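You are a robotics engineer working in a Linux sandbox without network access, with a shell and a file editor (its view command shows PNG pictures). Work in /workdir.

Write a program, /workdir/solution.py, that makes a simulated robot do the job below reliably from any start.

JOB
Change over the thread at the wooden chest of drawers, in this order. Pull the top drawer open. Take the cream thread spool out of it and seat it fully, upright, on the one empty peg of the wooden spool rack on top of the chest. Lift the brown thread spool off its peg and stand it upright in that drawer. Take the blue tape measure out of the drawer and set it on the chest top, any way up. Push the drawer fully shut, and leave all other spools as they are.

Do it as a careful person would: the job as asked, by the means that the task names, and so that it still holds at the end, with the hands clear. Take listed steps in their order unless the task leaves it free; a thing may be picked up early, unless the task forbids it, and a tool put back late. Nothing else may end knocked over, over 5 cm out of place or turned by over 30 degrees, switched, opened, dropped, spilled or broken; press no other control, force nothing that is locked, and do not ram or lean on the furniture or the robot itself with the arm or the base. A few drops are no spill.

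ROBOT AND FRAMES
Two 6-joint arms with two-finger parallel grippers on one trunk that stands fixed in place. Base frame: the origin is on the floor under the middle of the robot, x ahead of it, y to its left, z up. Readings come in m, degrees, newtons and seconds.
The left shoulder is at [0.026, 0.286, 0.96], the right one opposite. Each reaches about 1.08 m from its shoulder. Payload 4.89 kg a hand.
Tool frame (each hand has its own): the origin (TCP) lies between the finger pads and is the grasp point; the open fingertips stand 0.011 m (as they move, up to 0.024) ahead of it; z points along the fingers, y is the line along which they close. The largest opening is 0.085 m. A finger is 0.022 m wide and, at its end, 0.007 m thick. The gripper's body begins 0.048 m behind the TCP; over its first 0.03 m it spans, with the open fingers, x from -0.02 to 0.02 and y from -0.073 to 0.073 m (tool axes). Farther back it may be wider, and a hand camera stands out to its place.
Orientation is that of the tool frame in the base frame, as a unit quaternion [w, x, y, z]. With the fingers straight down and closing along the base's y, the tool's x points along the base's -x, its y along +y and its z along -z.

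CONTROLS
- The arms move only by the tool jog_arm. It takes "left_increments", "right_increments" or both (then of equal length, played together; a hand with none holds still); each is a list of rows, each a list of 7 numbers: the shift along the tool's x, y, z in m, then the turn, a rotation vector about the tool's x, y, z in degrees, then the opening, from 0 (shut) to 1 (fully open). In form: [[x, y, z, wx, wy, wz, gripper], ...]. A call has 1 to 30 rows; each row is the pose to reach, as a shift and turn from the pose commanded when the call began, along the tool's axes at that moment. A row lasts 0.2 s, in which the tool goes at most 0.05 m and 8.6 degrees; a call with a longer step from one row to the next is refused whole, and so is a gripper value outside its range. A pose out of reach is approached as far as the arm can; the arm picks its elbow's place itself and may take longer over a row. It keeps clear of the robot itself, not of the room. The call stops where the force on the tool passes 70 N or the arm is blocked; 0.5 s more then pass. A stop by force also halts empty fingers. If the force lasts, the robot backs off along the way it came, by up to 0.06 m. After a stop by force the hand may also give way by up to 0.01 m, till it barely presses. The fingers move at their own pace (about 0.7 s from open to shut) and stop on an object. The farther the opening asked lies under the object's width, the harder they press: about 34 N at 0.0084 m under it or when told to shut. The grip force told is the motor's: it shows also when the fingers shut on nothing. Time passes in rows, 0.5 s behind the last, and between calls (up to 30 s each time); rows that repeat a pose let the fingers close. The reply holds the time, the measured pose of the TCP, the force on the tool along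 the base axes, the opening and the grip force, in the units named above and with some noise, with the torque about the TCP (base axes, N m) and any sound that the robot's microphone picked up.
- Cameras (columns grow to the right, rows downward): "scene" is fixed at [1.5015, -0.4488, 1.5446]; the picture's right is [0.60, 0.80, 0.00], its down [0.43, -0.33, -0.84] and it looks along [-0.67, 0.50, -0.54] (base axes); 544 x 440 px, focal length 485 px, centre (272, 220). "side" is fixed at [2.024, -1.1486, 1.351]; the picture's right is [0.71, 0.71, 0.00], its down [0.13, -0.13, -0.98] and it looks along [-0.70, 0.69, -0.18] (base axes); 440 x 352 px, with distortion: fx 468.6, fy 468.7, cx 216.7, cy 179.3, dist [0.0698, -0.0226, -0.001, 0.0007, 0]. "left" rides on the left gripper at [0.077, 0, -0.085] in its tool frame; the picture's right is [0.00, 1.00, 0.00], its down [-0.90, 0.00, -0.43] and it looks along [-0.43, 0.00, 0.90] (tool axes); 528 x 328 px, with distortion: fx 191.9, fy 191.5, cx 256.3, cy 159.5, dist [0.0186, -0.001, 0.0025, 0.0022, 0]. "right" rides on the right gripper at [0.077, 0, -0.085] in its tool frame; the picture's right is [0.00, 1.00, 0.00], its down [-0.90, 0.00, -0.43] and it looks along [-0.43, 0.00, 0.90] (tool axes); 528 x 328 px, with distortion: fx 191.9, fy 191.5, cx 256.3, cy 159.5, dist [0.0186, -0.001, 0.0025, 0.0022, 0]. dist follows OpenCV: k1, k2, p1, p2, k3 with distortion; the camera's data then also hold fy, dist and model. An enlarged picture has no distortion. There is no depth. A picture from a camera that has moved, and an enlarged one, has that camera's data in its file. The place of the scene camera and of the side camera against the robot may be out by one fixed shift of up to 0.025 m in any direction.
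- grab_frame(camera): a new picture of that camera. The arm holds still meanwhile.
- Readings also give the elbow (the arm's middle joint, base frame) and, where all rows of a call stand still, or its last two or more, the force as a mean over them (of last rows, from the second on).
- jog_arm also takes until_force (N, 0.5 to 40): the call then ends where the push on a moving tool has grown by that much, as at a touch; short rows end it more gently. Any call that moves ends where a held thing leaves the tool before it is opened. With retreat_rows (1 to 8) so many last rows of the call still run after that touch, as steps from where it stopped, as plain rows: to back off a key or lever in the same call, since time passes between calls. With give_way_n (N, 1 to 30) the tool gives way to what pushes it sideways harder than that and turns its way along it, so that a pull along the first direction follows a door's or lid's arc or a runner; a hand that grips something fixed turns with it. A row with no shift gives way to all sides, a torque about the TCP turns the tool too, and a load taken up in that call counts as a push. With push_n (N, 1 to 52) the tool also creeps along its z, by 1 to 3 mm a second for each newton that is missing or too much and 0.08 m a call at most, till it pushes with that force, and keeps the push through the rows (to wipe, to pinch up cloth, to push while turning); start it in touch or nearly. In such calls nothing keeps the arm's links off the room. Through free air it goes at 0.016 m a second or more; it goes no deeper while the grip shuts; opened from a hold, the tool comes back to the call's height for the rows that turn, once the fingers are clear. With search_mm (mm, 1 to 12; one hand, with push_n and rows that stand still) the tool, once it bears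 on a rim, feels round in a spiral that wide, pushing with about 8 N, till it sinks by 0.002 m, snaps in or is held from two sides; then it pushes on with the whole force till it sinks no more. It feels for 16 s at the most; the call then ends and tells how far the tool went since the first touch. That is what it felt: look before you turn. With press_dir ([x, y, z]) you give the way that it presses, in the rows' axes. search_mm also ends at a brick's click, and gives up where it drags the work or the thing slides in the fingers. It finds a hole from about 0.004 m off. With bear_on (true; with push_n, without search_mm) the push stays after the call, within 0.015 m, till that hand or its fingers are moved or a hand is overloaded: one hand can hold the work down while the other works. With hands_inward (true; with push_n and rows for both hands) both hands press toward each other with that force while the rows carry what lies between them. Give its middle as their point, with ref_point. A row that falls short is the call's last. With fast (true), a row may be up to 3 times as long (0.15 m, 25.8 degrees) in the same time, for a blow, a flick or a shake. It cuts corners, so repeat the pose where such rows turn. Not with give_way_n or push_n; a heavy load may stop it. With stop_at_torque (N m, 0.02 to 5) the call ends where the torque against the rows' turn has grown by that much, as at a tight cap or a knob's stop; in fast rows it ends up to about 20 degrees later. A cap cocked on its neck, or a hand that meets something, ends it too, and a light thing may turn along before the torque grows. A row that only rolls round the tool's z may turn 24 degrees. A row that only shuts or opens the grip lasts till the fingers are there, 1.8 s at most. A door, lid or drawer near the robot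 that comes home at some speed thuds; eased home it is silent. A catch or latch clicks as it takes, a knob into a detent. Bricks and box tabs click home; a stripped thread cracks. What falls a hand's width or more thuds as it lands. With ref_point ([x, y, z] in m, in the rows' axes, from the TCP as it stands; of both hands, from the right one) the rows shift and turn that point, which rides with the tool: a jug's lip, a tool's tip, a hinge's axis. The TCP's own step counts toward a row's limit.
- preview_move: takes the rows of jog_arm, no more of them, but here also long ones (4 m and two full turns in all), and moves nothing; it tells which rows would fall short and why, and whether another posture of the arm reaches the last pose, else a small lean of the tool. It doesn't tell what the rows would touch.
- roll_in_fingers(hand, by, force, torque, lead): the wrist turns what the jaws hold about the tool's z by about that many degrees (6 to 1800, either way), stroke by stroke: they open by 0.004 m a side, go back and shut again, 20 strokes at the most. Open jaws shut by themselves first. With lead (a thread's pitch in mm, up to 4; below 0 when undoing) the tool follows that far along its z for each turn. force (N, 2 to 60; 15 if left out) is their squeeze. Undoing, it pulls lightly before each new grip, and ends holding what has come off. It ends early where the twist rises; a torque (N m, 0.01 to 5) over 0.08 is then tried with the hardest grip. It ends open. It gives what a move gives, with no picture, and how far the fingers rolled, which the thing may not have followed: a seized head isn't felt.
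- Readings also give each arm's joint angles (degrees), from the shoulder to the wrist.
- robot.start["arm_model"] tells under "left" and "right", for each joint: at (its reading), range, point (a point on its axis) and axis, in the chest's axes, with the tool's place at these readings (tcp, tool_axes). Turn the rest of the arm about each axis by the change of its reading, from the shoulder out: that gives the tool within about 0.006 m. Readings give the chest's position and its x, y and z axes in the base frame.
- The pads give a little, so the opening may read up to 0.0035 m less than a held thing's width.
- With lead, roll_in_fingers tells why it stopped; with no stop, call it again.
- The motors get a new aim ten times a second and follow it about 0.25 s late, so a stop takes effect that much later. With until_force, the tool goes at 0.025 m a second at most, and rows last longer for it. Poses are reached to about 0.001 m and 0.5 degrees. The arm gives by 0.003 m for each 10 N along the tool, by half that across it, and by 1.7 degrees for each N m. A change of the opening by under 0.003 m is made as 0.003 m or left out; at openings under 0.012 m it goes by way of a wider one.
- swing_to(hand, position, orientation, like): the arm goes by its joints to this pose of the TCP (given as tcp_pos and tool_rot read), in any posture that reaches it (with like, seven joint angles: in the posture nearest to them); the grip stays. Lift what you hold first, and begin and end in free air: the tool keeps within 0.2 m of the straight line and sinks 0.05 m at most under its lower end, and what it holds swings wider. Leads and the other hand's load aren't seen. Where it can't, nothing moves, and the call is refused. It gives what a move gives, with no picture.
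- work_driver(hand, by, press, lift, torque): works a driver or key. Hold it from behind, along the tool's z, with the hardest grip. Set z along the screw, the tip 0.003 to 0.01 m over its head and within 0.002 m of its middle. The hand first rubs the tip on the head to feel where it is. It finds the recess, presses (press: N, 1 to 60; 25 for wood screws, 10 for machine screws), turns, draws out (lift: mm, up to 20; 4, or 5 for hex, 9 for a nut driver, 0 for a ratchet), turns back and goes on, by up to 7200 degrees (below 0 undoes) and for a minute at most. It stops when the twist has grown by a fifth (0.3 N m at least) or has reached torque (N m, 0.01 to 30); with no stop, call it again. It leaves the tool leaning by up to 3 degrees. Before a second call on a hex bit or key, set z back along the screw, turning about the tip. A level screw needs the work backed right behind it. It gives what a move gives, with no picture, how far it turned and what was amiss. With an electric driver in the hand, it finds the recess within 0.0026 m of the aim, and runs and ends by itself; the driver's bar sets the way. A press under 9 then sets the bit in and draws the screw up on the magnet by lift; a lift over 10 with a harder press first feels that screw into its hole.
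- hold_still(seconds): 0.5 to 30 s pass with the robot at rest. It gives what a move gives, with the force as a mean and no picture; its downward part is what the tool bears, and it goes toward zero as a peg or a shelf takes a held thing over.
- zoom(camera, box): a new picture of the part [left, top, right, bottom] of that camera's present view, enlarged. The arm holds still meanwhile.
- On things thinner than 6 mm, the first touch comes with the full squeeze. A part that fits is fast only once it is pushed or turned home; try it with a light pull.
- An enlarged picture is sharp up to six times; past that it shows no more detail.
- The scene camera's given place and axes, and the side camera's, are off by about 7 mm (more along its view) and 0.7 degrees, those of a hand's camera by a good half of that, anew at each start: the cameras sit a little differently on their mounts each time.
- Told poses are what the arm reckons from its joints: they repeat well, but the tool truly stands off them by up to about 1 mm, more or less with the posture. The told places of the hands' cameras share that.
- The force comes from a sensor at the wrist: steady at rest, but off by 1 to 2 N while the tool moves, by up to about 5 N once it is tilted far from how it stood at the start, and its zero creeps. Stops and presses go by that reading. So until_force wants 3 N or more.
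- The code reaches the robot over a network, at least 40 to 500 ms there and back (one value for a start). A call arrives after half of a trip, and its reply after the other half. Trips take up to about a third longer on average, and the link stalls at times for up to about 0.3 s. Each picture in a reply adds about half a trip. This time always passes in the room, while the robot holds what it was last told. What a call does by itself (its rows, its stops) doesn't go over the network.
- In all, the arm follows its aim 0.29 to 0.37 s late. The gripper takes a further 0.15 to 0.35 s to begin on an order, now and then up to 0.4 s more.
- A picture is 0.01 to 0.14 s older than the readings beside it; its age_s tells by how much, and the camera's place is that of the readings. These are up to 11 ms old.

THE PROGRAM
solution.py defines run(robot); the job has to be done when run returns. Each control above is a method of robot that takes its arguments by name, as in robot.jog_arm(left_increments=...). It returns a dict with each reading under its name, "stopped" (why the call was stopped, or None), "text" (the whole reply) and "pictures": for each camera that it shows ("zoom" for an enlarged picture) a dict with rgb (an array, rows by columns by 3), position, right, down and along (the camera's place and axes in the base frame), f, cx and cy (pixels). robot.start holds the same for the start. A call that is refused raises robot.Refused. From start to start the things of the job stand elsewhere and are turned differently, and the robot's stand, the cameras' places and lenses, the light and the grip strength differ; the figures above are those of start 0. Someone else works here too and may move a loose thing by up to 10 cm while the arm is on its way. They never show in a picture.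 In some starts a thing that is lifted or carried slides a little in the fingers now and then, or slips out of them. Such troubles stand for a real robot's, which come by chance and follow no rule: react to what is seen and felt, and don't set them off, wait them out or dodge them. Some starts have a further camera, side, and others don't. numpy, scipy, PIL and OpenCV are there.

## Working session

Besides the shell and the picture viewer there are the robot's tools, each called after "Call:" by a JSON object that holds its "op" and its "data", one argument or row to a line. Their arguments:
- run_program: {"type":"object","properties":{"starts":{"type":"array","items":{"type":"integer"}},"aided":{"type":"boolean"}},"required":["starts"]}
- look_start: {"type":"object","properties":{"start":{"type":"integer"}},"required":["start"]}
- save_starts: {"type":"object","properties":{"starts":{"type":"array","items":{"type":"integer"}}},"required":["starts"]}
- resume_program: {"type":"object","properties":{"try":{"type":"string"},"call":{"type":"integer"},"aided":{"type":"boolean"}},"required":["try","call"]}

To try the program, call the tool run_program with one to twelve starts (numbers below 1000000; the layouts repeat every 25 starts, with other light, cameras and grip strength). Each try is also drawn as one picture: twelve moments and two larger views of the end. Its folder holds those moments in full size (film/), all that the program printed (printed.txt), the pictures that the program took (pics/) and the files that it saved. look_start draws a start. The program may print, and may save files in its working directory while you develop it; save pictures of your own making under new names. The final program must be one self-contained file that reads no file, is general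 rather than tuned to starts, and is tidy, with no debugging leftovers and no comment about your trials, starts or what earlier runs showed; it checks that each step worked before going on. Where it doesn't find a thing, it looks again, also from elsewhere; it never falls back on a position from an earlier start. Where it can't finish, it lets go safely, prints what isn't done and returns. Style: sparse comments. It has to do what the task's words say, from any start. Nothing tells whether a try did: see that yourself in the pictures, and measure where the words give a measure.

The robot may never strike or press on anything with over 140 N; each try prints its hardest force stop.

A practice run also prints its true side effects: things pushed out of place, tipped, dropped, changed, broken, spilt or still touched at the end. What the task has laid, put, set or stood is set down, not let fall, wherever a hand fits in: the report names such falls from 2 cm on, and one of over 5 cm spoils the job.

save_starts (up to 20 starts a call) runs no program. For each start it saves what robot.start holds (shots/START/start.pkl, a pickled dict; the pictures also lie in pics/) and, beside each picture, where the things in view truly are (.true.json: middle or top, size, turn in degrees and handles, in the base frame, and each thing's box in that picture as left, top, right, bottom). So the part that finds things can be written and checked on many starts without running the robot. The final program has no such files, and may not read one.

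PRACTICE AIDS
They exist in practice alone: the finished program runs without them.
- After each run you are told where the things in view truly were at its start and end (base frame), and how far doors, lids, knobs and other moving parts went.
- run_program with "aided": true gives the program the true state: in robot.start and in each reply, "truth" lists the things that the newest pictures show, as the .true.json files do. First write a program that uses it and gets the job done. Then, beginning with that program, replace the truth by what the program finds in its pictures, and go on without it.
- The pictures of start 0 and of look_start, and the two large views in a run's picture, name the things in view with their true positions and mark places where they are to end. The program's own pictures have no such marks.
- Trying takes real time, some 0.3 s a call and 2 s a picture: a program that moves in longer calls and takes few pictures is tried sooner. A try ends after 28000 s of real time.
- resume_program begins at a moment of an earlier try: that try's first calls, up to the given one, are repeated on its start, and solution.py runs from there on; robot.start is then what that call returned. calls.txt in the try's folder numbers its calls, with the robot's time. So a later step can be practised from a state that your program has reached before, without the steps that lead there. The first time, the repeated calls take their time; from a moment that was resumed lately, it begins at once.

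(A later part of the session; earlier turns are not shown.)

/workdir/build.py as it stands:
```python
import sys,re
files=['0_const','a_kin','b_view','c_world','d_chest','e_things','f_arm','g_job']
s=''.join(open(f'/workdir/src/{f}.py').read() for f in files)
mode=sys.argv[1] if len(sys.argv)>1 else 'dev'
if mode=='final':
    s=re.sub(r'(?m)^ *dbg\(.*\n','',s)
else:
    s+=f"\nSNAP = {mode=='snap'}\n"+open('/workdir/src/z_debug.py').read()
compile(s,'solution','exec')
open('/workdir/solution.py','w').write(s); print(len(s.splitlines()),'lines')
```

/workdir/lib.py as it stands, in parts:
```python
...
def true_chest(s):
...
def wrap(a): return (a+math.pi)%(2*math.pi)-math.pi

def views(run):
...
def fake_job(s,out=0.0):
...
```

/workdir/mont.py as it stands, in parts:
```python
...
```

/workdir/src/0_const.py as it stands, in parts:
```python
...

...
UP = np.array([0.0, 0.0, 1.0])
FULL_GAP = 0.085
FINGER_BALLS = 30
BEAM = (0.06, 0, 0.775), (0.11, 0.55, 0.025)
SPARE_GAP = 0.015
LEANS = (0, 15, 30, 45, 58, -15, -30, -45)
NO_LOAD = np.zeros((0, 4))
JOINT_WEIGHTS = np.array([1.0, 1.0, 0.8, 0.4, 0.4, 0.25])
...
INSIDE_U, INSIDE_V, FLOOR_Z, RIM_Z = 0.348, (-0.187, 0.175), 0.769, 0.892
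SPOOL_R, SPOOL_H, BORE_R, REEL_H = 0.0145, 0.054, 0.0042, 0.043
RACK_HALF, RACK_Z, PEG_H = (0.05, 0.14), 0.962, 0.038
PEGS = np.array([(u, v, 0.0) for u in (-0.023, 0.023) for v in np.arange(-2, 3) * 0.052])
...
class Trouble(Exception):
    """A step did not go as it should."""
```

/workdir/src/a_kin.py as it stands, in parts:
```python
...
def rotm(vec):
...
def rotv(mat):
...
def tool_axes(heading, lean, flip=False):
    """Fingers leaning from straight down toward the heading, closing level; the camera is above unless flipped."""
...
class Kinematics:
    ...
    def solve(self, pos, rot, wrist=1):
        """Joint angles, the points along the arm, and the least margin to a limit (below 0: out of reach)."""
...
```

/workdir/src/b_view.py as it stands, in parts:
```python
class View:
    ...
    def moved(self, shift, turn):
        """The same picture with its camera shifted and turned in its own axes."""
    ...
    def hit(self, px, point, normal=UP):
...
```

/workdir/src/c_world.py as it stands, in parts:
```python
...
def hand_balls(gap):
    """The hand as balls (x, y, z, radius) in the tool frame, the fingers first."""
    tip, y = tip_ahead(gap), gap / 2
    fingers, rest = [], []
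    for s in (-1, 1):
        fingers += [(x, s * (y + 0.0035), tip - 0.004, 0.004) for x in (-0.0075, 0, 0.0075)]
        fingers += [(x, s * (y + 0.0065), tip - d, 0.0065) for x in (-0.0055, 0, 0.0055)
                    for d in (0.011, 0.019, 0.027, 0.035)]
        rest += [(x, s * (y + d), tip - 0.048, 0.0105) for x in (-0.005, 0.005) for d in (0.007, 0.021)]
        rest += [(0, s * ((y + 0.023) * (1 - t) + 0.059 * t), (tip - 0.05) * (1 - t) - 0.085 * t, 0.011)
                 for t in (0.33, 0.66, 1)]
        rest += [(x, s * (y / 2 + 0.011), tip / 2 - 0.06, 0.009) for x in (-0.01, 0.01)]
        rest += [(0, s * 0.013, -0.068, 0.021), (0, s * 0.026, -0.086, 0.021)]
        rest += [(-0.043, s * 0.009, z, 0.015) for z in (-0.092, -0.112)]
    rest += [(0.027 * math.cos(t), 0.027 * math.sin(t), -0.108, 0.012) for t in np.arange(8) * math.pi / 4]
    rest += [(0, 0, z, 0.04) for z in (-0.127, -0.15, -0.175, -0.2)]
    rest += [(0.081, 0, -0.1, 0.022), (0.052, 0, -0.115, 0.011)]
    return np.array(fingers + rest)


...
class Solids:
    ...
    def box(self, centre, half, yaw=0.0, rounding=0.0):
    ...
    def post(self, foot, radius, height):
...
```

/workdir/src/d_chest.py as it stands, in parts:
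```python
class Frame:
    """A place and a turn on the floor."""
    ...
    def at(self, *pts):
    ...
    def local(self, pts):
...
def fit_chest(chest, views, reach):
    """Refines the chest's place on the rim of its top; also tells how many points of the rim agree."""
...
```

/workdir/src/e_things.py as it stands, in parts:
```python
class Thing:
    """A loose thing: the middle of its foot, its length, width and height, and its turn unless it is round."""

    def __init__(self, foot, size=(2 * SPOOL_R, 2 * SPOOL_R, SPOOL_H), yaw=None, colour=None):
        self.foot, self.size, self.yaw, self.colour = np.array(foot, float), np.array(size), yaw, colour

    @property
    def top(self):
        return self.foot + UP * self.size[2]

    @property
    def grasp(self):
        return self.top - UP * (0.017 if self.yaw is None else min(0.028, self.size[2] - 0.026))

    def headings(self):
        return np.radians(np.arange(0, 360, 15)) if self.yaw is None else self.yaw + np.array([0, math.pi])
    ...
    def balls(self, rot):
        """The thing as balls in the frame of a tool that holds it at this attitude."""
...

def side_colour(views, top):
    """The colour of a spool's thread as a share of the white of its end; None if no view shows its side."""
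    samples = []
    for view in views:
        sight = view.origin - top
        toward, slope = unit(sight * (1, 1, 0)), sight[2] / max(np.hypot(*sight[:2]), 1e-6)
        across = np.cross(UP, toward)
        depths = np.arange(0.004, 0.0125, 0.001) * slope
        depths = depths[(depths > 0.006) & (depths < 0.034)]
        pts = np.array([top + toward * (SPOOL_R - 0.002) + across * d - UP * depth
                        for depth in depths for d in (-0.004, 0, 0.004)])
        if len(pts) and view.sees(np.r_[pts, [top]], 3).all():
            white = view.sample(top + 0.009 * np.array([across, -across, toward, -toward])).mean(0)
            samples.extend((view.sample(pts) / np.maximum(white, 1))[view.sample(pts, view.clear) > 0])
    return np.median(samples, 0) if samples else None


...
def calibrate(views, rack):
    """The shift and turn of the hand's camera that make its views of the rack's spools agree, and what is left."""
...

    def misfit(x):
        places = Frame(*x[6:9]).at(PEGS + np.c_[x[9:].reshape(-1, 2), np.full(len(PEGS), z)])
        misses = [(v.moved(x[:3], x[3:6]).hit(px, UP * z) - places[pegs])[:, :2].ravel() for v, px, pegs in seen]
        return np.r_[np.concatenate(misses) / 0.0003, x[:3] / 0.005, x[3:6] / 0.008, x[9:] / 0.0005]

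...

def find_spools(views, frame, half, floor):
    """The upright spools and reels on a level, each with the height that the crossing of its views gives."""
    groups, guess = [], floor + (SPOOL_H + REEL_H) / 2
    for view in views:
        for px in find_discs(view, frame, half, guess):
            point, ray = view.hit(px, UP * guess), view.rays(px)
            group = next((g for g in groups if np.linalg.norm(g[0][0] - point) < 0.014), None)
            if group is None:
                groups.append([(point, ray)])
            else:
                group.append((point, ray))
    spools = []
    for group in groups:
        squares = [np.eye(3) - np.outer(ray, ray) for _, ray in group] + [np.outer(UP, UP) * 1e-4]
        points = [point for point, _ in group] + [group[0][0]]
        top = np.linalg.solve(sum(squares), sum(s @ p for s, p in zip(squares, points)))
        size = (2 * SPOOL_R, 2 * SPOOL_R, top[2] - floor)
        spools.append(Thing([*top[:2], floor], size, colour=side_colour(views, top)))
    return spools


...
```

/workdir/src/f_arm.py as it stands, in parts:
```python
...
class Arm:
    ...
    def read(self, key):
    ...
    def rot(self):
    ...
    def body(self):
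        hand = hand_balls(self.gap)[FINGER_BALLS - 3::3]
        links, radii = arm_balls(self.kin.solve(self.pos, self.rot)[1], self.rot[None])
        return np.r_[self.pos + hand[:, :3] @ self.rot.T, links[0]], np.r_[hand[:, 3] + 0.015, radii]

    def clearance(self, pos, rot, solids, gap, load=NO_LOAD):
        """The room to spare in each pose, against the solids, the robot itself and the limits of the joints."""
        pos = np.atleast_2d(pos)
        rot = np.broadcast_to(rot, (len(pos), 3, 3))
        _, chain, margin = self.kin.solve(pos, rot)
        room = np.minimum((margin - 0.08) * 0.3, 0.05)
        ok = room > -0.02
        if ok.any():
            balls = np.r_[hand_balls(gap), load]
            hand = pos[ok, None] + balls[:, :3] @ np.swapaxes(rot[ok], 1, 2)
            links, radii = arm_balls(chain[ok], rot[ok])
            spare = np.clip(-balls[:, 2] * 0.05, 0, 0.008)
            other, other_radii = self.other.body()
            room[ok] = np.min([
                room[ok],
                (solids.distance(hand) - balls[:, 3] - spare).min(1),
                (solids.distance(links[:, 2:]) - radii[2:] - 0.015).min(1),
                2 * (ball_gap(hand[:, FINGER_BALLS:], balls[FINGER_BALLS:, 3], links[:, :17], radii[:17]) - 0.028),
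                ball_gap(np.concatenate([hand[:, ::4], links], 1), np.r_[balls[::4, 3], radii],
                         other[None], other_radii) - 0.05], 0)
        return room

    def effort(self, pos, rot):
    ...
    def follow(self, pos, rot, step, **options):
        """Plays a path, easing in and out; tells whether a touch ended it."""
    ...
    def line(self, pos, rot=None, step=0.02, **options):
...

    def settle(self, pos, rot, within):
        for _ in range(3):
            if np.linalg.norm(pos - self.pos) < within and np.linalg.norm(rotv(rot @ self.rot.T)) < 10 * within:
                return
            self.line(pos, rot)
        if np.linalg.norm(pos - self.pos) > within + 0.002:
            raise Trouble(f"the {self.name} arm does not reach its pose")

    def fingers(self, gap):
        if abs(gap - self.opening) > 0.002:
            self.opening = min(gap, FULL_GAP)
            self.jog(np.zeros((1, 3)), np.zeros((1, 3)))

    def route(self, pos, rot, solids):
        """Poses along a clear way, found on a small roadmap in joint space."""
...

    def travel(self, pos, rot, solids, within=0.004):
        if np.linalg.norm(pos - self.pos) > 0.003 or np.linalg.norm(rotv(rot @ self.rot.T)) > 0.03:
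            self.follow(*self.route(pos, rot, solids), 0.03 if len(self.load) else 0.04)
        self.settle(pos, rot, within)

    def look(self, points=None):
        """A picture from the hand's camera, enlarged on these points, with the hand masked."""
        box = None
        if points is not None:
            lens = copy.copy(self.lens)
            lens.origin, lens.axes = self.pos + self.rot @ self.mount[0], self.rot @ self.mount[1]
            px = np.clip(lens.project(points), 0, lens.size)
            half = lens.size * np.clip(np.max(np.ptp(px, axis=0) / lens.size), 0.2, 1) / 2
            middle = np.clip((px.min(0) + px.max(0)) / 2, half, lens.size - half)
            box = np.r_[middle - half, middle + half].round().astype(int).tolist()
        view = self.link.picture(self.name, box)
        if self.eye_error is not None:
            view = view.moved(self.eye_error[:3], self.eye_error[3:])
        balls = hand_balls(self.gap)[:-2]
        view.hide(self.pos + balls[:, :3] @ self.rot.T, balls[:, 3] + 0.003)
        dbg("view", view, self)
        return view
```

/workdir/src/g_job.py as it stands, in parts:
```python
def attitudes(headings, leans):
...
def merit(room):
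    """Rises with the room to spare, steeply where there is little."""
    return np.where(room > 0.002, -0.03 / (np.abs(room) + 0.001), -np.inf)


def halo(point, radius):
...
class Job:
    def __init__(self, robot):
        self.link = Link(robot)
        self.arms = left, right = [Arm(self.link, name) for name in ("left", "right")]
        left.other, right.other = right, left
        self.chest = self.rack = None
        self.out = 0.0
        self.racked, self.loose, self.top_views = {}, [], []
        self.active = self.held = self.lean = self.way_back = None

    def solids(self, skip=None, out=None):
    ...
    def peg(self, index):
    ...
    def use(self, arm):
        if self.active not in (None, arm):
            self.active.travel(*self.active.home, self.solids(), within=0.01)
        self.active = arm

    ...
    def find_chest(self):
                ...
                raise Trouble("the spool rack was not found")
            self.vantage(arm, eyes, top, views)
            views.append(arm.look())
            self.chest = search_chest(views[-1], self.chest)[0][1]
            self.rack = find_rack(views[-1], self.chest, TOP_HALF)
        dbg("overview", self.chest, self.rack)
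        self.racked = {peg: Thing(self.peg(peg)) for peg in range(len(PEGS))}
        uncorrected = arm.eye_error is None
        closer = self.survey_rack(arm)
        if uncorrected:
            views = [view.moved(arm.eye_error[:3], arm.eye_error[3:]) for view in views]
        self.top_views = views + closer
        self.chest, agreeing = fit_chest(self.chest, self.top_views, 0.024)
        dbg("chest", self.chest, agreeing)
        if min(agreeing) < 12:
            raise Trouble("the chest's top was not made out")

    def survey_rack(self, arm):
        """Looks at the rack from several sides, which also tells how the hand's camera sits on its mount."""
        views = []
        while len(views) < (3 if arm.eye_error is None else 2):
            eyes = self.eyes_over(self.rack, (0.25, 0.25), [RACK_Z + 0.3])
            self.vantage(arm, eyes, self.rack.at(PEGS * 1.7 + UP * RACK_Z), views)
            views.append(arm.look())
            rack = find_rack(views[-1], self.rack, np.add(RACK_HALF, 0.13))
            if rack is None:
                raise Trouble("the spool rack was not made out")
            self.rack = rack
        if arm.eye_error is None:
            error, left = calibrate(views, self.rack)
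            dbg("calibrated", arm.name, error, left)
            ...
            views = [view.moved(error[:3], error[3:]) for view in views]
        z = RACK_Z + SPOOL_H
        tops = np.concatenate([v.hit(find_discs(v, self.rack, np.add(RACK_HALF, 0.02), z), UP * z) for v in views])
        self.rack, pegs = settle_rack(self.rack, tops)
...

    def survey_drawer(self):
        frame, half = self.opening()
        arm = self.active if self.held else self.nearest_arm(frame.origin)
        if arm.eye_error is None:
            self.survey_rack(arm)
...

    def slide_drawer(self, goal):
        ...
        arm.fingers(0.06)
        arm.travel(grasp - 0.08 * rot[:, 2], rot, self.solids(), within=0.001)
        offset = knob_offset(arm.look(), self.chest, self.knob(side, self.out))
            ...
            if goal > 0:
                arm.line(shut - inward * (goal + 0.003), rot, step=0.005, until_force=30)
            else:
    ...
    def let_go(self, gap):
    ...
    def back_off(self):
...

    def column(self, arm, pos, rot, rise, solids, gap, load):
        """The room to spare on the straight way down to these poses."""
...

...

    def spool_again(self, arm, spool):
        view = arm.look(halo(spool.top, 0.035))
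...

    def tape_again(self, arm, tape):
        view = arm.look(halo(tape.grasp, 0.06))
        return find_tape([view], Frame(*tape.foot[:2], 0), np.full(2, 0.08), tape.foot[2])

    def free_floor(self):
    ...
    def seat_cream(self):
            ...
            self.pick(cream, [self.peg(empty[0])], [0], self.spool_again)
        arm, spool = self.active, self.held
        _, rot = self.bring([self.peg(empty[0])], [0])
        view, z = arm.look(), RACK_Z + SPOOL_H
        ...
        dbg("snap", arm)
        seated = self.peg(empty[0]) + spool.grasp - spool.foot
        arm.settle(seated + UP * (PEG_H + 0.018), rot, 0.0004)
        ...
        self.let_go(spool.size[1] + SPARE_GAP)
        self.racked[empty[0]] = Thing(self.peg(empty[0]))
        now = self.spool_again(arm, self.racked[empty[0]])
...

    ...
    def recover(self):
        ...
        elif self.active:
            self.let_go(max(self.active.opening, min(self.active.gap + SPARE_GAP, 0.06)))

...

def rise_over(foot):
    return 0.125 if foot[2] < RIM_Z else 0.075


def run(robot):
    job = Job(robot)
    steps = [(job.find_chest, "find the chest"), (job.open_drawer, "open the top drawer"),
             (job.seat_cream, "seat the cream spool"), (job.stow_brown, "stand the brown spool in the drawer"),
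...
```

View /workdir/v/a.png

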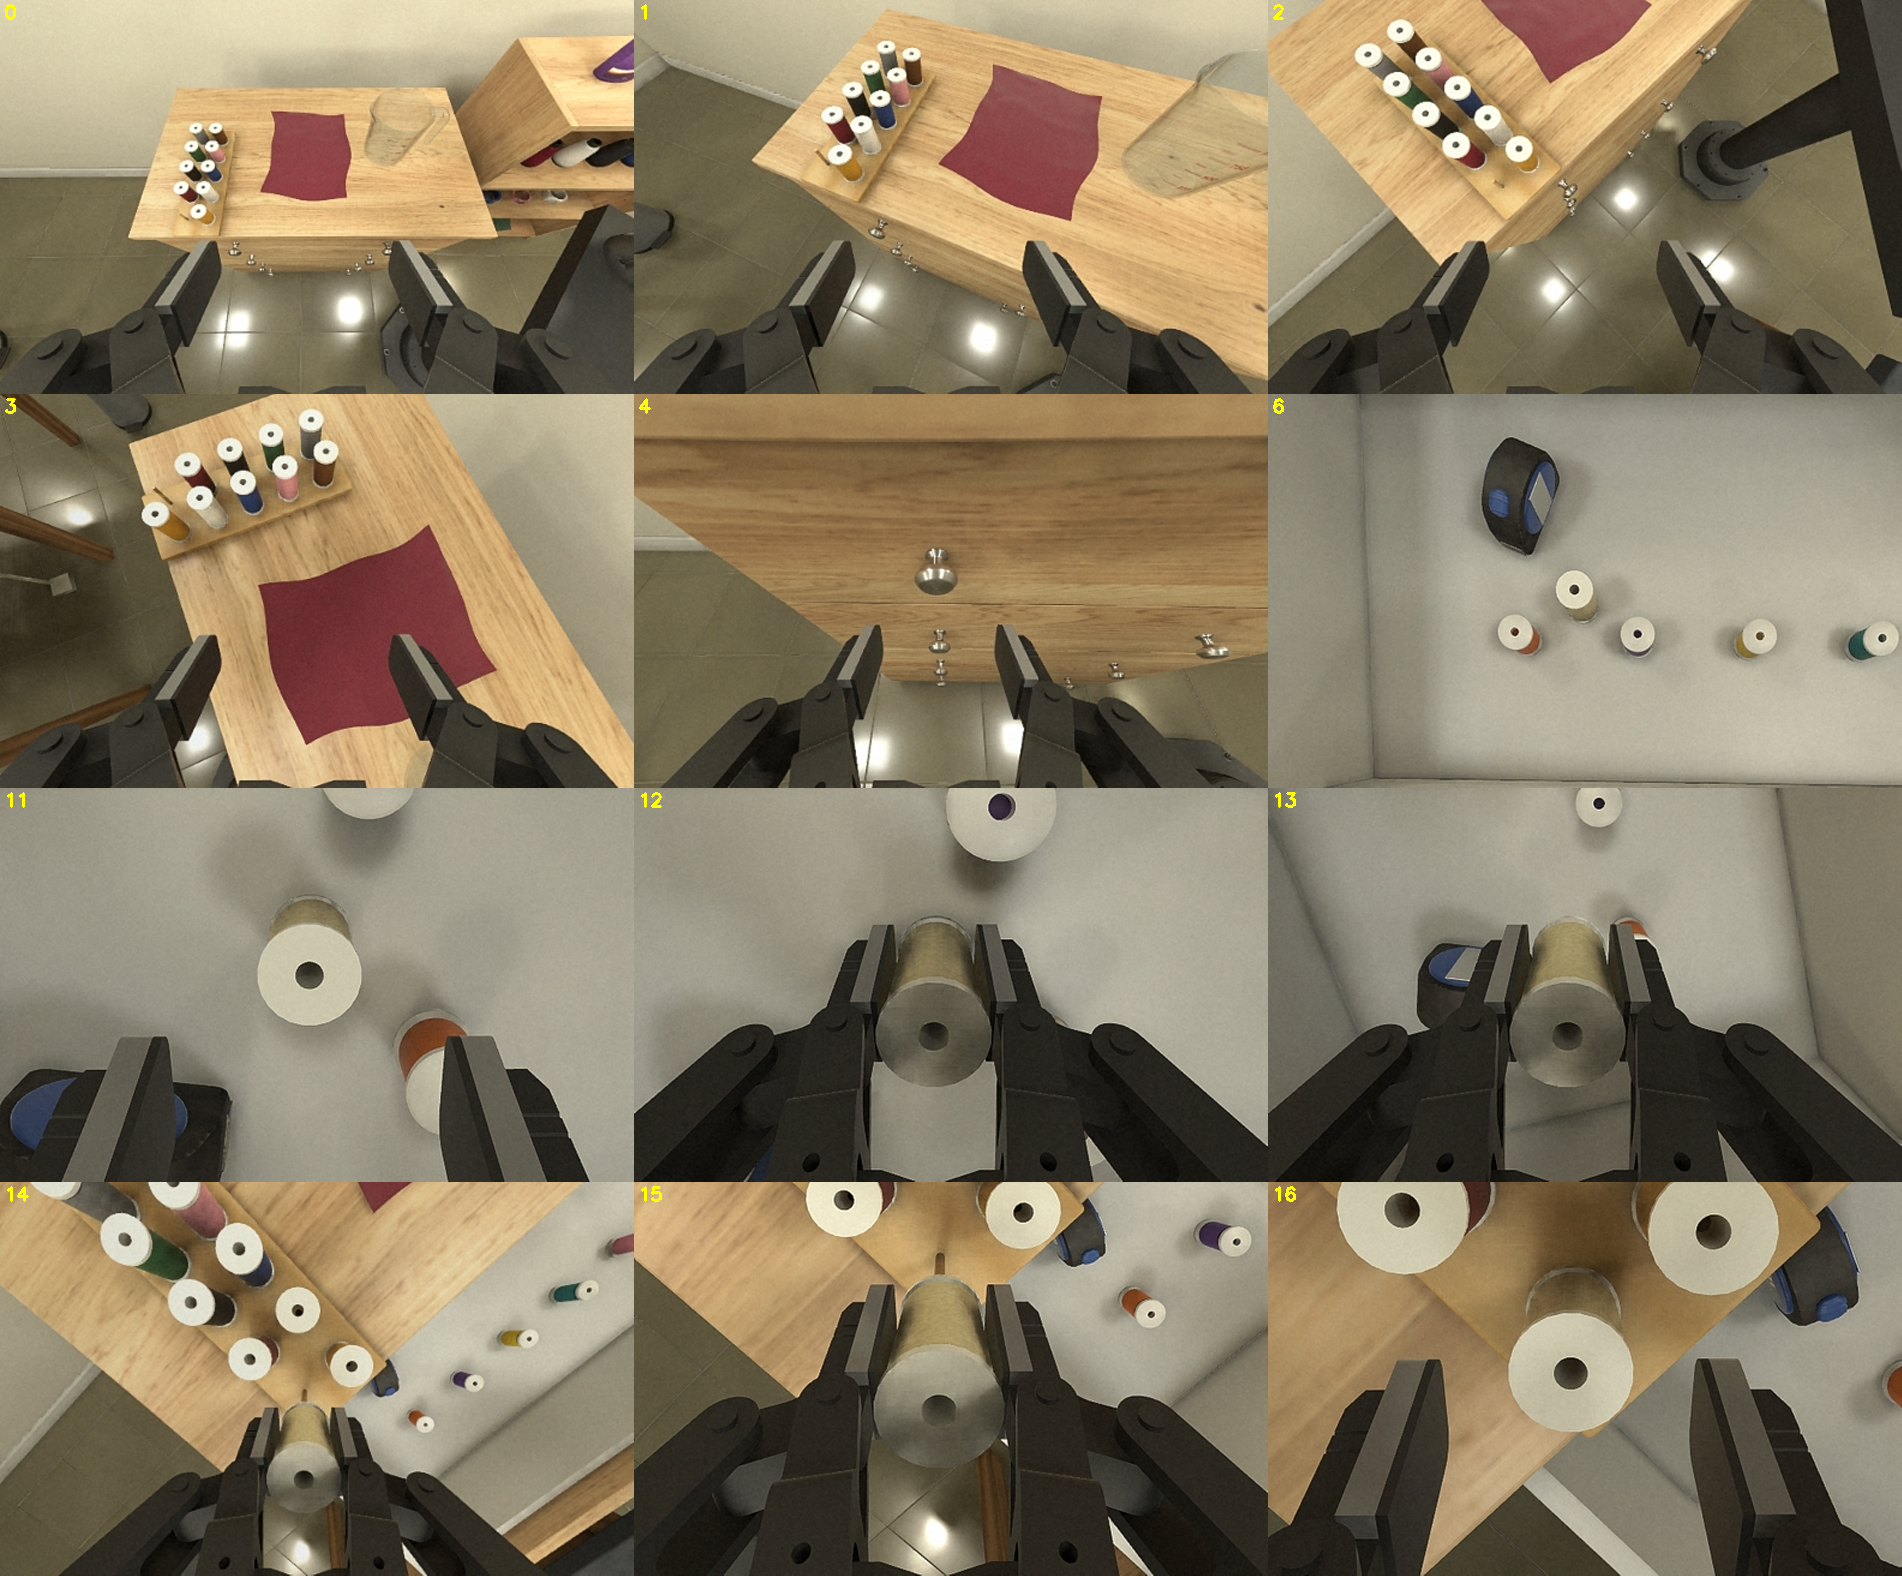

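```bash
cd /workdir; python3 - <<'E'
s=open('src/e_things.py').read()
old=s[s.index("    def misfit(x):\n        places = Frame(*x[6:9])"):s.index("def find_spools")]
new='''    def misses(x):
        places, slack = Frame(*x[6:9]).at(PEGS + UP * z), x[9:].reshape(-1, 3)
        return np.concatenate([(view.moved(x[:3], x[3:6]).hit(px, UP * z - s) + s - places[pegs])[:, :2].ravel()
                               for (view, px, pegs), s in zip(seen, slack)])

    def misfit(x):
        return np.r_[0.0002 * np.arcsinh(misses(x) / 0.0005) * 12500, x[:3] / 0.004, x[3:6] / 0.005, x[9:] / 0.0006]

    x = least_squares(misfit, np.r_[np.zeros(6), rack.origin[:2], rack.yaw, np.zeros(3 * len(seen))], x_scale=0.01).x
    return x[:6], max(np.percentile(np.abs(misses(x)), 90), np.abs(x[9:]).max() / 3)


'''
new=new.replace("0.0002 * np.arcsinh(misses(x) / 0.0005) * 12500","2.5 * np.arcsinh(misses(x) / 0.0005)")
s=s.replace(old,new)
s=s.replace("0.017 if self.yaw","0.01 if self.yaw")
open('src/e_things.py','w').write(s)
E
cat > t10.py <<'E'
from lib import *
V=views('009_start3'); T=true_chest(3); rack=Frame(*T.at(-.25,-.085,0)[:2],T.yaw)
for I in ((1,2,3),(0,1,2,3),(0,1,2),(0,2,3)):
    e,l=calibrate([V[i] for i in I],rack); W=[V[i].moved(e[:3],e[3:]) for i in range(4)]
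    c,n=fit_chest(T,W,.024)
    print(I,(e*1000).round(1),round(l*1000,2),T.local(c.origin)*1000,np.degrees(wrap(c.yaw-T.yaw)),n)
E
python3 t10.py
cat > t11.py <<'E'
from lib import *
for s in (3,18,0,5,24):
    j=fake_job(s,.337)
    for name,k in (('brown',9),('peg',0)):
        th=j.racked.get(k) or Thing(j.peg(k)); sol=j.solids(th)
        for arm in j.arms:
            o=[]
            for lean in (-45,-30,-15,0,15,30,40,50,58,66):
                H=np.arange(0,360,7.5); rot=attitudes(j.chest.yaw+np.radians(H),[lean]); pos=np.tile(th.grasp,(len(rot),1))
                room=j.column(arm,pos,rot,.075,sol,.042,th.balls(rot[0]))
                if room.max()>-.003: o.append(f'{lean}:{room.max()*1000:.1f}@{H[room.argmax()]:.0f}')
            print(s,name,arm.name,' '.join(o))
E
python3 t11.py
```

```text
(1, 2, 3) [ 1.7 -2.8  4.7  3.3  1.2 -0.7] 0.16 [2.6341 0.7261 0.    ] 0.09403607045251673 [115, 225]
(0, 1, 2, 3) [ 1.8 -2.8  4.4  3.7  1.5 -1.9] 0.27 [2.6372 1.2258 0.    ] 0.2342049667522341 [115, 230]
(0, 1, 2) [ 1.6 -3.   4.4  3.9  2.1 -1.6] 0.28 [2.7557 1.6125 0.    ] 0.2369295141569228 [115, 234]
(0, 2, 3) [ 1.5 -2.8  4.   3.   2.4 -0.2] 0.29 [3.025  0.8214 0.    ] 0.11708702839627294 [115, 226]
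3 brown left 40:-2.8@90
3 brown right 
3 peg left -45:-1.3@0 -30:3.1@352 -15:5.3@322 15:4.0@150 30:3.1@172 40:-0.2@172 50:-1.0@180 58:-2.5@180 66:-2.9@82
3 peg right 
18 brown left -45:-1.3@180 -30:3.1@172 -15:3.6@315 0:8.1@38 15:3.6@135 30:3.1@352 40:3.0@188 50:3.0@188
18 brown right -45:-1.3@180 -30:-1.9@225 30:-2.0@15 40:-1.4@0 50:-1.0@0 58:-2.5@0
18 peg left -45:2.9@188 -30:3.1@188 -15:6.2@218 0:8.1@142 15:6.2@38 30:3.1@8 40:3.0@8 50:3.0@8 58:3.1@8 66:3.1@8
18 peg right -45:1.8@195 -30:3.1@188 -15:6.2@218 0:8.1@142 15:5.3@142 30:3.1@8 40:1.8@15 50:1.8@15 58:1.7@15 66:3.1@8
0 brown left -45:-1.3@180 -30:3.1@172 -15:3.6@315 0:8.1@142 15:3.6@135 30:3.1@188 40:-0.2@352 50:-0.6@68 58:-2.6@52
0 brown right 
0 peg left -45:2.9@188 -30:3.1@188 -15:6.2@218 0:8.1@38 15:6.2@38 30:3.1@172 40:3.0@8 50:3.0@8 58:3.1@8 66:3.1@8
0 peg right -45:1.5@210 -30:2.6@218 -15:6.2@218 0:8.1@218 15:5.3@142 30:0.4@15 40:-1.5@45 50:-2.6@45 58:-2.7@90 66:-1.5@8
5 brown left -45:-1.3@180 -30:3.1@172 -15:3.6@315 0:8.1@38 15:3.6@135 30:3.1@352 40:-0.2@352 50:-0.5@68 58:-2.0@52 66:-2.3@45
5 brown right -45:-2.9@218
5 peg left -45:2.9@188 -30:3.1@188 -15:6.2@218 0:8.1@38 15:6.2@38 30:3.1@8 40:3.0@8 50:3.0@8 58:3.1@8 66:3.1@8
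5 peg right -45:2.9@188 -30:3.1@188 -15:6.2@218 15:3.6@45 30:3.1@8 40:3.0@8 50:3.0@8 58:3.1@8 66:3.1@8
24 brown left 
24 brown right -45:1.5@30 -30:3.1@8 -15:6.2@38 0:8.1@142 15:6.2@218 30:3.1@188 40:1.8@195 50:1.2@210 58:-1.2@218
24 peg left 
24 peg right -45:1.8@195 -30:3.1@352 -15:6.2@218 0:8.1@38 15:6.2@38 30:3.1@172 40:3.0@8 50:-1.3@75
```

```bash
cd /workdir; cat > t11.py <<'E'
from lib import *
for depth,back,gap in ((.009,.009,.039),(.007,.012,.039),(.005,.012,.037)):
  print(depth,back,gap)
  for s in (3,5):
    j=fake_job(s,.337)
    for name,k in (('brown',9),('peg',0)):
        th=j.racked.get(k) or Thing(j.peg(k)); sol=j.solids(th)
        for arm in j.arms:
            o=[]
            for lean in (-45,-30,-15,0,15,25,30,35,40,45,50,58,66):
                H=np.arange(0,360,5); rot=attitudes(j.chest.yaw+np.radians(H),[lean]); pos=th.top-UP*depth-back*rot[:,:,2]
                room=j.column(arm,pos,rot,.07,sol,gap,NO_LOAD)
                if room.max()>-.003: o.append(f'{lean}:{room.max()*1000:.1f}@{H[room.argmax()]:.0f}')
            print(s,name,arm.name,' '.join(o))
E
python3 t11.py
```

```text
0.009 0.009 0.039
3 brown left -45:0.3@300 35:-0.4@115 40:0.2@140 45:-0.0@155 50:-1.0@90 66:-1.0@110
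3 brown right 
3 peg left -45:4.0@225 -30:5.4@335 -15:7.9@325 15:6.6@150 25:6.5@150 30:5.4@155 35:5.2@155 40:4.8@185 45:4.0@45 50:3.9@45 58:4.0@45 66:4.3@45
3 peg right 
5 brown left -45:3.1@185 -30:5.0@180 -15:7.3@320 0:9.0@140 15:7.3@140 25:5.2@140 30:4.4@350 35:4.4@350 40:3.8@350 45:1.1@350 50:-1.1@70 58:-0.5@50 66:-2.9@45
5 brown right 40:-1.9@55 50:-1.1@50 66:-2.6@55
5 peg left -45:7.3@215 -30:8.0@215 -15:8.0@215 0:9.0@40 15:8.0@35 25:8.0@35 30:8.0@35 35:7.7@35 40:7.5@35 45:7.3@35 50:6.9@30 58:6.0@25 66:5.4@20
5 peg right -45:7.3@215 -30:8.0@215 -15:8.0@215 15:7.8@40 25:6.7@40 30:6.3@40 35:6.0@40 40:4.8@5 45:4.8@5 50:4.8@5 58:4.8@5 66:4.8@5
0.007 0.012 0.039
3 brown left -45:2.8@300 35:0.8@115 40:2.3@140 45:1.3@115 50:1.5@160 58:0.3@165 66:-0.8@110
3 brown right 
3 peg left -45:6.0@225 -30:6.6@330 -15:8.7@325 15:7.2@150 25:7.5@150 30:6.6@150 35:6.5@155 40:5.9@45 45:6.0@45 50:6.0@45 58:6.3@45 66:5.3@50
3 peg right 
5 brown left -45:5.0@180 -30:5.0@180 -15:8.3@320 0:9.0@140 15:8.3@140 25:6.3@135 30:4.7@130 35:4.6@350 40:3.5@350 45:3.1@15 50:2.3@15 58:-0.7@50
5 brown right -45:-1.1@220 50:-1.0@50 66:-2.4@55
5 peg left -45:9.4@215 -30:9.2@215 -15:8.7@215 0:9.0@40 15:8.7@35 25:9.0@35 30:9.2@35 35:9.4@35 40:9.4@35 45:9.4@35 50:8.7@30 58:7.1@25 66:6.8@20
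5 peg right -45:9.4@215 -30:9.2@215 -15:8.7@215 15:8.6@40 25:8.0@40 30:7.8@40 35:6.2@40 40:5.9@45 45:6.0@45 50:6.0@45 58:6.3@45 66:5.3@50
0.005 0.012 0.037
3 brown left -45:4.1@305 35:1.5@115 40:3.5@140 45:2.4@140 50:2.8@160 58:1.9@165 66:-0.1@170
3 brown right 
3 peg left -45:6.2@225 -30:7.3@330 -15:9.2@325 15:7.8@150 25:8.1@150 30:7.3@150 35:7.3@155 40:6.5@160 45:6.2@45 50:6.3@45 58:6.6@45 66:5.7@50
3 peg right 
5 brown left -45:6.0@180 -30:6.0@180 -15:8.8@320 0:9.1@140 15:8.8@140 25:7.1@140 30:5.6@350 35:5.6@350 40:4.5@15 45:4.4@15 50:3.9@15 58:-0.7@50
5 brown right -45:-0.3@220 40:-1.4@50 45:-2.2@70 50:-0.6@80 66:-2.4@55
5 peg left -45:9.4@215 -30:9.6@215 -15:9.2@215 0:9.1@140 15:9.2@35 25:9.5@35 30:9.6@35 35:9.5@35 40:9.4@35 45:9.4@35 50:9.2@30 58:7.2@20 66:6.9@20
5 peg right -45:9.4@215 -30:9.6@215 -15:9.2@215 15:8.8@40 25:8.1@40 30:7.8@40 35:6.3@45 40:6.2@45 45:6.2@45 50:6.3@45 58:6.6@45 66:6.1@10
```

```bash
cd /workdir; python3 - <<'E'
s=open('src/c_world.py').read()
old=s[s.index("        fingers += [(x, s * (y + 0.0035)"):s.index("        rest += [(x, s * (y + d), tip - 0.048")]
new='''        for d in np.linspace(0.001, 0.036, 7):
            fingers += [(x, s * (y + t), tip - d, 0.001) for x in (-0.01, 0.01) for t in (0.001, 0.006)]
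            fingers += [(x, s * (y + 0.004 + 0.48 * d), tip - d - 0.002, 0.003) for x in (-0.0045, 0.0045)]
'''
s=s.replace(old,new)
open('src/c_world.py','w').write(s)
s=open('src/0_const.py').read()
s=s.replace("FINGER_BALLS = 30","FINGER_BALLS = 84")
open('src/0_const.py','w').write(s)
E
cat > t11.py <<'E'
from lib import *
j=fake_job(3,.337); th=j.racked[9]; sol=j.solids(th); arm=j.arms[0]
for depth,back,gap in ((.007,.012,.038),(.005,.012,.037)):
    print(depth,back,gap); H=np.arange(90,175,5); print('   ',' '.join(f'{h:5d}' for h in H))
    for lean in (-50,-45,-40,-35,-30,30,35,40,45,50,58):
        rot=attitudes(j.chest.yaw+np.radians(H+180*(lean<0)),[lean]); pos=th.top-UP*depth-back*rot[:,:,2]
        room=j.column(arm,pos,rot,.066,sol,gap,NO_LOAD)
        m=np.minimum(arm.kin.solve(pos,rot)[2],arm.kin.solve(pos+UP*.066,rot)[2])
        print(f'{lean:3d}',' '.join(f'{r*1000:5.1f}' if k>.09 else '    -' for r,k in zip(room,m)))
E
python3 t11.py
```

```text
0.007 0.012 0.038
       90    95   100   105   110   115   120   125   130   135   140   145   150   155   160   165   170
-50 -22.3 -18.8  -9.9   1.0   2.1   1.4   1.4   1.4   0.8   0.6  -0.1  -0.7  -2.5  -3.3  -3.2  -2.1     -
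-45 -11.3  -9.7  -4.0   1.7   2.8   2.1   1.9   2.3   2.9   2.7   1.6  -0.1  -1.7  -2.3  -2.3     -     -
-40  -0.6  -0.5   0.2   1.4   2.7   2.1   1.9   2.3   3.2   4.6   3.3   1.0  -0.5     -     -     -     -
-35     -     -  -0.0   1.1   2.6   2.1   2.0   2.4   3.3   4.7   4.4     -     -     -     -     -     -
-30     -     -     -     -     -     -     -     -     -     -     -     -     -     -     -     -     -
 30     -     -     -     -     -     -     -     -     -     -     -     -     -     -     -     -     -
 35     -     -  -0.0   1.1   2.6   2.1     -     -     -     -   4.4     -     -     -     -     -     -
 40  -0.6  -0.5   0.2   1.4   2.7   2.1     -     -     -     -   3.3   1.0  -0.5     -     -     -     -
 45  -0.6  -0.4   0.4   1.7   2.8   2.1     -     -     -     -   1.6  -0.1  -1.7  -2.3  -2.3     -     -
 50  -0.6  -0.3   0.6   2.0   2.1     -     -     -     -     -  -0.1  -0.7  -2.5  -3.3  -3.2  -2.1     -
 58  -8.0  -8.0  -8.0  -6.4  -3.0     -     -     -     -     -     -  -3.3  -3.3  -3.7  -3.3  -2.9     -
0.005 0.012 0.037
       90    95   100   105   110   115   120   125   130   135   140   145   150   155   160   165   170
-50 -20.9 -17.9  -9.4   1.3   3.3   2.5   2.3   2.6   2.5   2.4   1.8  -0.0  -1.3  -1.6  -1.6  -1.0     -
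-45  -9.3  -7.9  -2.6   2.1   3.2   2.5   2.3   2.6   3.4   4.5   3.1   1.1   0.0  -0.3  -0.3     -     -
-40   0.0   0.1   0.7   1.8   3.1   2.5   2.3   2.6   3.4   4.7   4.3   2.4   1.3     -     -     -     -
-35     -     -   0.5   1.5   3.0   2.6   2.4   2.7   3.6   4.8     -     -     -     -     -     -     -
-30     -     -     -     -     -     -     -     -     -     -     -     -     -     -     -     -     -
 30     -     -     -     -     -     -     -     -     -     -     -     -     -     -     -     -     -
 35     -     -   0.5   1.5   3.0   2.6     -     -     -     -     -     -     -     -     -     -     -
 40   0.0   0.1   0.7   1.8   3.1   2.5     -     -     -     -   4.3   2.4   1.3     -     -     -     -
 45   0.1   0.2   0.9   2.1   3.2   2.5     -     -     -     -   3.1   1.1   0.0  -0.3  -0.3     -     -
 50   0.1   0.3   1.2   2.4   3.3     -     -     -     -     -   1.8  -0.0  -1.3  -1.6  -1.6  -1.0     -
 58  -6.0  -6.0  -6.0  -4.6  -1.1     -     -     -     -     -     -  -1.3  -2.6  -3.2  -2.8  -1.5     -
```

```bash
cd /workdir; python3 - <<'E'
s=open('src/e_things.py').read()
old=s[s.index("    @property\n    def grasp"):s.index("def side_colour")]
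new='''    def grips(self):
        """Ways to hold it, the firmest first: how far under its top, and how far ahead of the TCP."""
        if self.yaw is None:
            return (0.013, 0.005), (0.007, 0.012)
        return (min(0.028, self.size[2] - 0.026), 0.0), (0.016, 0.01)

    def headings(self):
        return np.radians(np.arange(0, 360, 5)) if self.yaw is None else self.yaw + np.array([0, math.pi])

    def add_to(self, solids):
        if self.yaw is None:
            solids.post(self.foot, self.size[0] / 2, self.size[2])
        else:
            solids.box((self.foot + self.top) / 2, self.size / 2, self.yaw)


class Grip:
    """How a thing sits in a hand that leans by so many degrees; its foot and balls are in the tool frame."""

    def __init__(self, thing, lean, depth, ahead):
        self.thing, self.lean, self.width = thing, lean, thing.size[1]
        rot = tool_axes(0, math.radians(lean))
        self.foot = np.array([0, 0, ahead]) - rot[2] * (thing.size[2] - depth)
        radius = min(thing.size) / 2
        spans = [np.linspace(-1, 1, 3) * (s / 2 - radius) for s in thing.size]
        pts = np.unique(np.array(list(itertools.product(*spans))).round(4), axis=0) + UP * thing.size[2] / 2
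        self.balls = np.c_[self.foot + pts @ rot, np.full(len(pts), radius * 1.2)]

    def tcp(self, foot, rot):
        return foot - rot @ self.foot


'''
s=s.replace(old,new)
open('src/e_things.py','w').write(s)

s=open('src/0_const.py').read()
s=s.replace("SPARE_GAP = 0.015\nLEANS = (0, 15, 30, 45, 58, -15, -30, -45)\n","SPARE_GAP = 0.0095\nLEANS = range(-50, 60, 5)\n")
open('src/0_const.py','w').write(s)

s=open('src/f_arm.py').read()
old=s[s.index("    def settle"):s.index("    def fingers")]
s=s.replace(old,"")
old=s[s.index("    def travel"):s.index("    def look")]
s=s.replace(old,'''    def travel(self, pos, rot, solids):
        if np.linalg.norm(pos - self.pos) > 0.003 or np.linalg.norm(rotv(rot @ self.rot.T)) > 0.03:
            self.follow(*self.route(pos, rot, solids), 0.035 if len(self.load) else 0.045)
        if np.linalg.norm(pos - self.pos) > 0.004 or np.linalg.norm(rotv(rot @ self.rot.T)) > 0.02:
            self.line(pos, rot)

''')
s=s.replace("hand_balls(self.gap)[FINGER_BALLS - 3::3]","hand_balls(self.gap)[FINGER_BALLS::3]")
s=s.replace("hand[:, ::4], links], 1), np.r_[balls[::4, 3], radii]","hand[:, ::7], links], 1), np.r_[balls[::7, 3], radii]")
open('src/f_arm.py','w').write(s)

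s=open('src/g_job.py').read()
s=s.replace(", within=0.01)",")").replace(", within=0.001)",")")
s=s.replace("self.active = self.held = self.lean = self.way_back = None","self.active = self.held = self.way_back = None")
old=s[s.index("    def column("):s.index("    def spool_again")]
new='''    def column(self, arm, grip, feet, rot, solids):
        """The merit of each straight way down to where the thing stands on these feet."""
        pos, rise, gap = grip.tcp(feet, rot), rise_over(feet[0]), grip.width + spare_gap(grip.thing)
        room = np.where(arm.kin.solve(pos + UP * rise, rot)[2] > 0.08, 1.0, -1.0)
        for share, load in ((0, NO_LOAD), (1, grip.balls), (0.6, NO_LOAD), (0.3, NO_LOAD), (0.1, NO_LOAD)):
            ok = room > 0.001
            if ok.any():
                room[ok] = np.minimum(room[ok], arm.clearance(pos[ok] + UP * rise * share, rot[ok], solids, gap, load))
        return merit(room) - 0.7 * arm.effort(pos, rot)

    def best_place(self, arm, grip, spots, bonus, solids):
        """The merit, the spot and the attitude of the best way to set a thing down."""
        headings = self.chest.yaw + np.radians(np.arange(0, 360, 5 if len(spots) == 1 else 15))
        rot = np.tile(attitudes(headings, [grip.lean]), (len(spots), 1, 1))
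        feet = np.repeat(spots, len(headings), 0)
        score = self.column(arm, grip, feet, rot, solids) + np.repeat(bonus, len(headings))
        return score.max(), feet[score.argmax()], rot[score.argmax()]

    def plan(self, thing, spots, bonus):
        """The arm, the grip and the heading that suit both the thing and one of the spots."""
        solids, headings, picks, plans = self.solids(thing), thing.headings(), [], []
        for arm, lean, (rank, way) in itertools.product(self.arms, LEANS, enumerate(thing.grips())):
            grip, feet = Grip(thing, lean, *way), np.tile(thing.foot, (len(headings), 1))
            score = self.column(arm, grip, feet, attitudes(headings, [lean]), solids)
            score -= 0.04 * abs(lean - 12) + 1.5 * rank + 1.5 * (arm.eye_error is None)
            picks.append((score.max(), arm, grip, headings[score.argmax()]))
        for score, arm, grip, heading in sorted(picks, key=lambda pick: -pick[0]):
            if np.isfinite(score) and len(plans) * len(spots) < 50:
                place = self.best_place(arm, grip, spots, bonus, solids)[0]
                plans += [(score + place, arm, grip, heading)] if np.isfinite(place) else []
        if not plans:
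            raise Trouble("it is out of the hands' reach")
        score, arm, grip, heading = max(plans, key=lambda plan: plan[0])
        dbg("plan", arm.name, grip.lean, grip.foot, math.degrees(heading - self.chest.yaw) % 360, score)
        return arm, grip, heading

    def pick(self, thing, spots, bonus, look_again):
        arm, grip, heading = self.plan(thing, spots, bonus)
        if arm.eye_error is None:
            self.survey_rack(arm, keep=True)
        self.use(arm)
        rot, rise = tool_axes(heading, math.radians(grip.lean)), UP * rise_over(thing.foot)
        arm.fingers(grip.width + spare_gap(thing))
        arm.travel(grip.tcp(thing.foot, rot) + rise, rot, self.solids())
        now = look_again(arm, thing)
        dbg("again", thing, now)
        if now is None or np.linalg.norm(now.top - thing.top) > 0.006:
            raise Trouble("it is no longer where it was")
        if now.yaw is not None:
            turn = (now.yaw - heading + math.pi / 2) % math.pi - math.pi / 2
            if abs(turn) > 0.25:
                raise Trouble("it has been turned")
            rot = rotm(UP * turn) @ rot
        pos = grip.tcp(now.foot, rot)
        self.way_back = pos + rise
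        arm.line(pos + UP * (now.top[2] - pos[2] + 0.036), rot)
        if arm.line(pos, rot, step=0.005, until_force=4):
            raise Trouble("the hand met something on its way down")
        grip.foot = grip.foot + (rot.T @ (pos - arm.pos)) * (1, 0, 1)
        arm.fingers(grip.width - 0.011)
        dbg("gripped", arm.gap, arm.read("contact_force"), arm.pos - pos)
        if abs(arm.gap - grip.width) > 0.006:
            raise Trouble("the fingers missed it")
        self.held, arm.load = grip, grip.balls
        self.loose = [other for other in self.loose if other is not thing]
        self.racked = {peg: other for peg, other in self.racked.items() if other is not thing}
        dbg("snap", arm)
        self.back_off()
        self.check_hold()

    def holding(self):
        return self.held is not None and abs(self.active.gap - self.held.width) < 0.007

    def check_hold(self):
        if not self.holding():
            raise Trouble("it slipped out of the fingers")

    def bring(self, spots, bonus):
        """Carries the held thing over the best of the spots, and tells which that is."""
        arm, solids = self.active, self.solids()
        score, spot, rot = self.best_place(arm, self.held, spots, bonus, solids)
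        if not np.isfinite(score):
            raise Trouble("there is no place for it in reach")
        dbg("bring", self.chest.local(spot), score)
        arm.travel(self.held.tcp(spot, rot) + UP * rise_over(spot), rot, solids)
        self.check_hold()
        self.way_back = arm.pos
        return spot, rot

    def lower(self, spot, rot, stages):
        """Goes down by stages, ever more gently, till the held thing bears; tells how far above the spot that was."""
        arm, pos = self.active, self.held.tcp(spot, rot)
        arm.line(pos + UP * stages[0], rot)
        for height in (*stages[1:], -0.01):
            if arm.line(pos + UP * height, rot, step=0.003, until_force=4):
                break
        self.check_hold()
        dbg("lowered", arm.pos - pos, arm.read("contact_force"))
        return arm.pos[2] - pos[2]

    def set_down(self, spots, bonus):
        thing = self.held.thing
        spot, rot = self.bring(spots, bonus)
        dbg("snap", self.active)
        if not -0.008 < self.lower(spot, rot, [0.025]) < 0.018:
            raise Trouble("it did not come to rest where it should")
        self.let_go(thing.size[1] + spare_gap(thing))
        placed = Thing(spot, thing.size, None if thing.yaw is None else math.atan2(-rot[0, 1], rot[1, 1]))
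        self.loose.append(placed)
        return placed

'''
s=s.replace(old,new)
s=s.replace("halo(tape.grasp, 0.06)","halo((tape.foot + tape.top) / 2, 0.055)")
s=s.replace("arm, spool = self.active, self.held\n","arm = self.active\n")
old=s[s.index("        seated = self.peg(empty[0]) + spool.grasp"):s.index("        self.racked[empty[0]] = Thing")]
s=s.replace(old,'''        if self.lower(self.peg(empty[0]), rot, [PEG_H + 0.014, PEG_H + 0.006]) > 0.015:
            raise Trouble("the spool did not go down the peg")
        self.let_go(2 * SPOOL_R + SPARE_GAP)
''')
s=s.replace("def rise_over(foot):\n    return 0.125 if foot[2] < RIM_Z else 0.075\n","def rise_over(foot):\n    return 0.125 if foot[2] < RIM_Z else 0.066\n\n\ndef spare_gap(thing):\n    return SPARE_GAP if thing.yaw is None else 1.6 * SPARE_GAP\n")
s=s.replace("def survey_rack(self, arm):","def survey_rack(self, arm, keep=False):")
s=s.replace("        z = RACK_Z + SPOOL_H\n        tops = np.concatenate(","        if keep:\n            self.rack = known\n            return views\n        z = RACK_Z + SPOOL_H\n        tops = np.concatenate(")
s=s.replace("        views = []\n        while len(views) < (3","        views, known = [], self.rack\n        while len(views) < (3")
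s=s.replace("            self.survey_rack(arm)\n        floor,","            self.survey_rack(arm, keep=True)\n        floor,")
s=s.replace("step=0.005, until_force=30)","step=0.006, until_force=30, give_way_n=10)")
s=s.replace("self.let_go(max(self.active.opening, min(self.active.gap + SPARE_GAP, 0.06)))","self.let_go(self.way_back_gap)")
s=s.replace("self.way_back_gap","max(self.active.opening, self.active.gap + SPARE_GAP * (self.way_back is not None and self.active.gap > self.active.opening + 0.003))")
s=s.replace("return np.where(room > 0.002, -0.03 / (np.abs(room) + 0.001), -np.inf)","return np.where(room > 0.001, -0.04 / (np.abs(room) + 0.001), -np.inf)")
open('src/g_job.py','w').write(s)
E
cat > t11.py <<'E'
from lib import *
def dbg(*a): print(*a)
for s in (3,5,18):
    j=fake_job(s,.337); t=time.time()
    for a in j.arms: a.eye_error=np.zeros(6)
    j.loose=[Thing(j.chest.at(u,-.057-.337,FLOOR_Z),(.028,.028,.043)) for u in (-.2,-.1,0,.1,.2)]
    j.plan(j.racked[9],*j.free_floor()); print(time.time()-t); t=time.time()
    j.plan(Thing(j.chest.at(-.268,-.143-.337,FLOOR_Z)),[j.peg(0)],[0]); print(time.time()-t)
E
python3 t11.py; python3 build.py snap
```

```text
2.6933095455169678
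4.807104825973511
3.276230812072754
5.249335289001465
5.266026496887207
6.997568130493164
1372 lines
```

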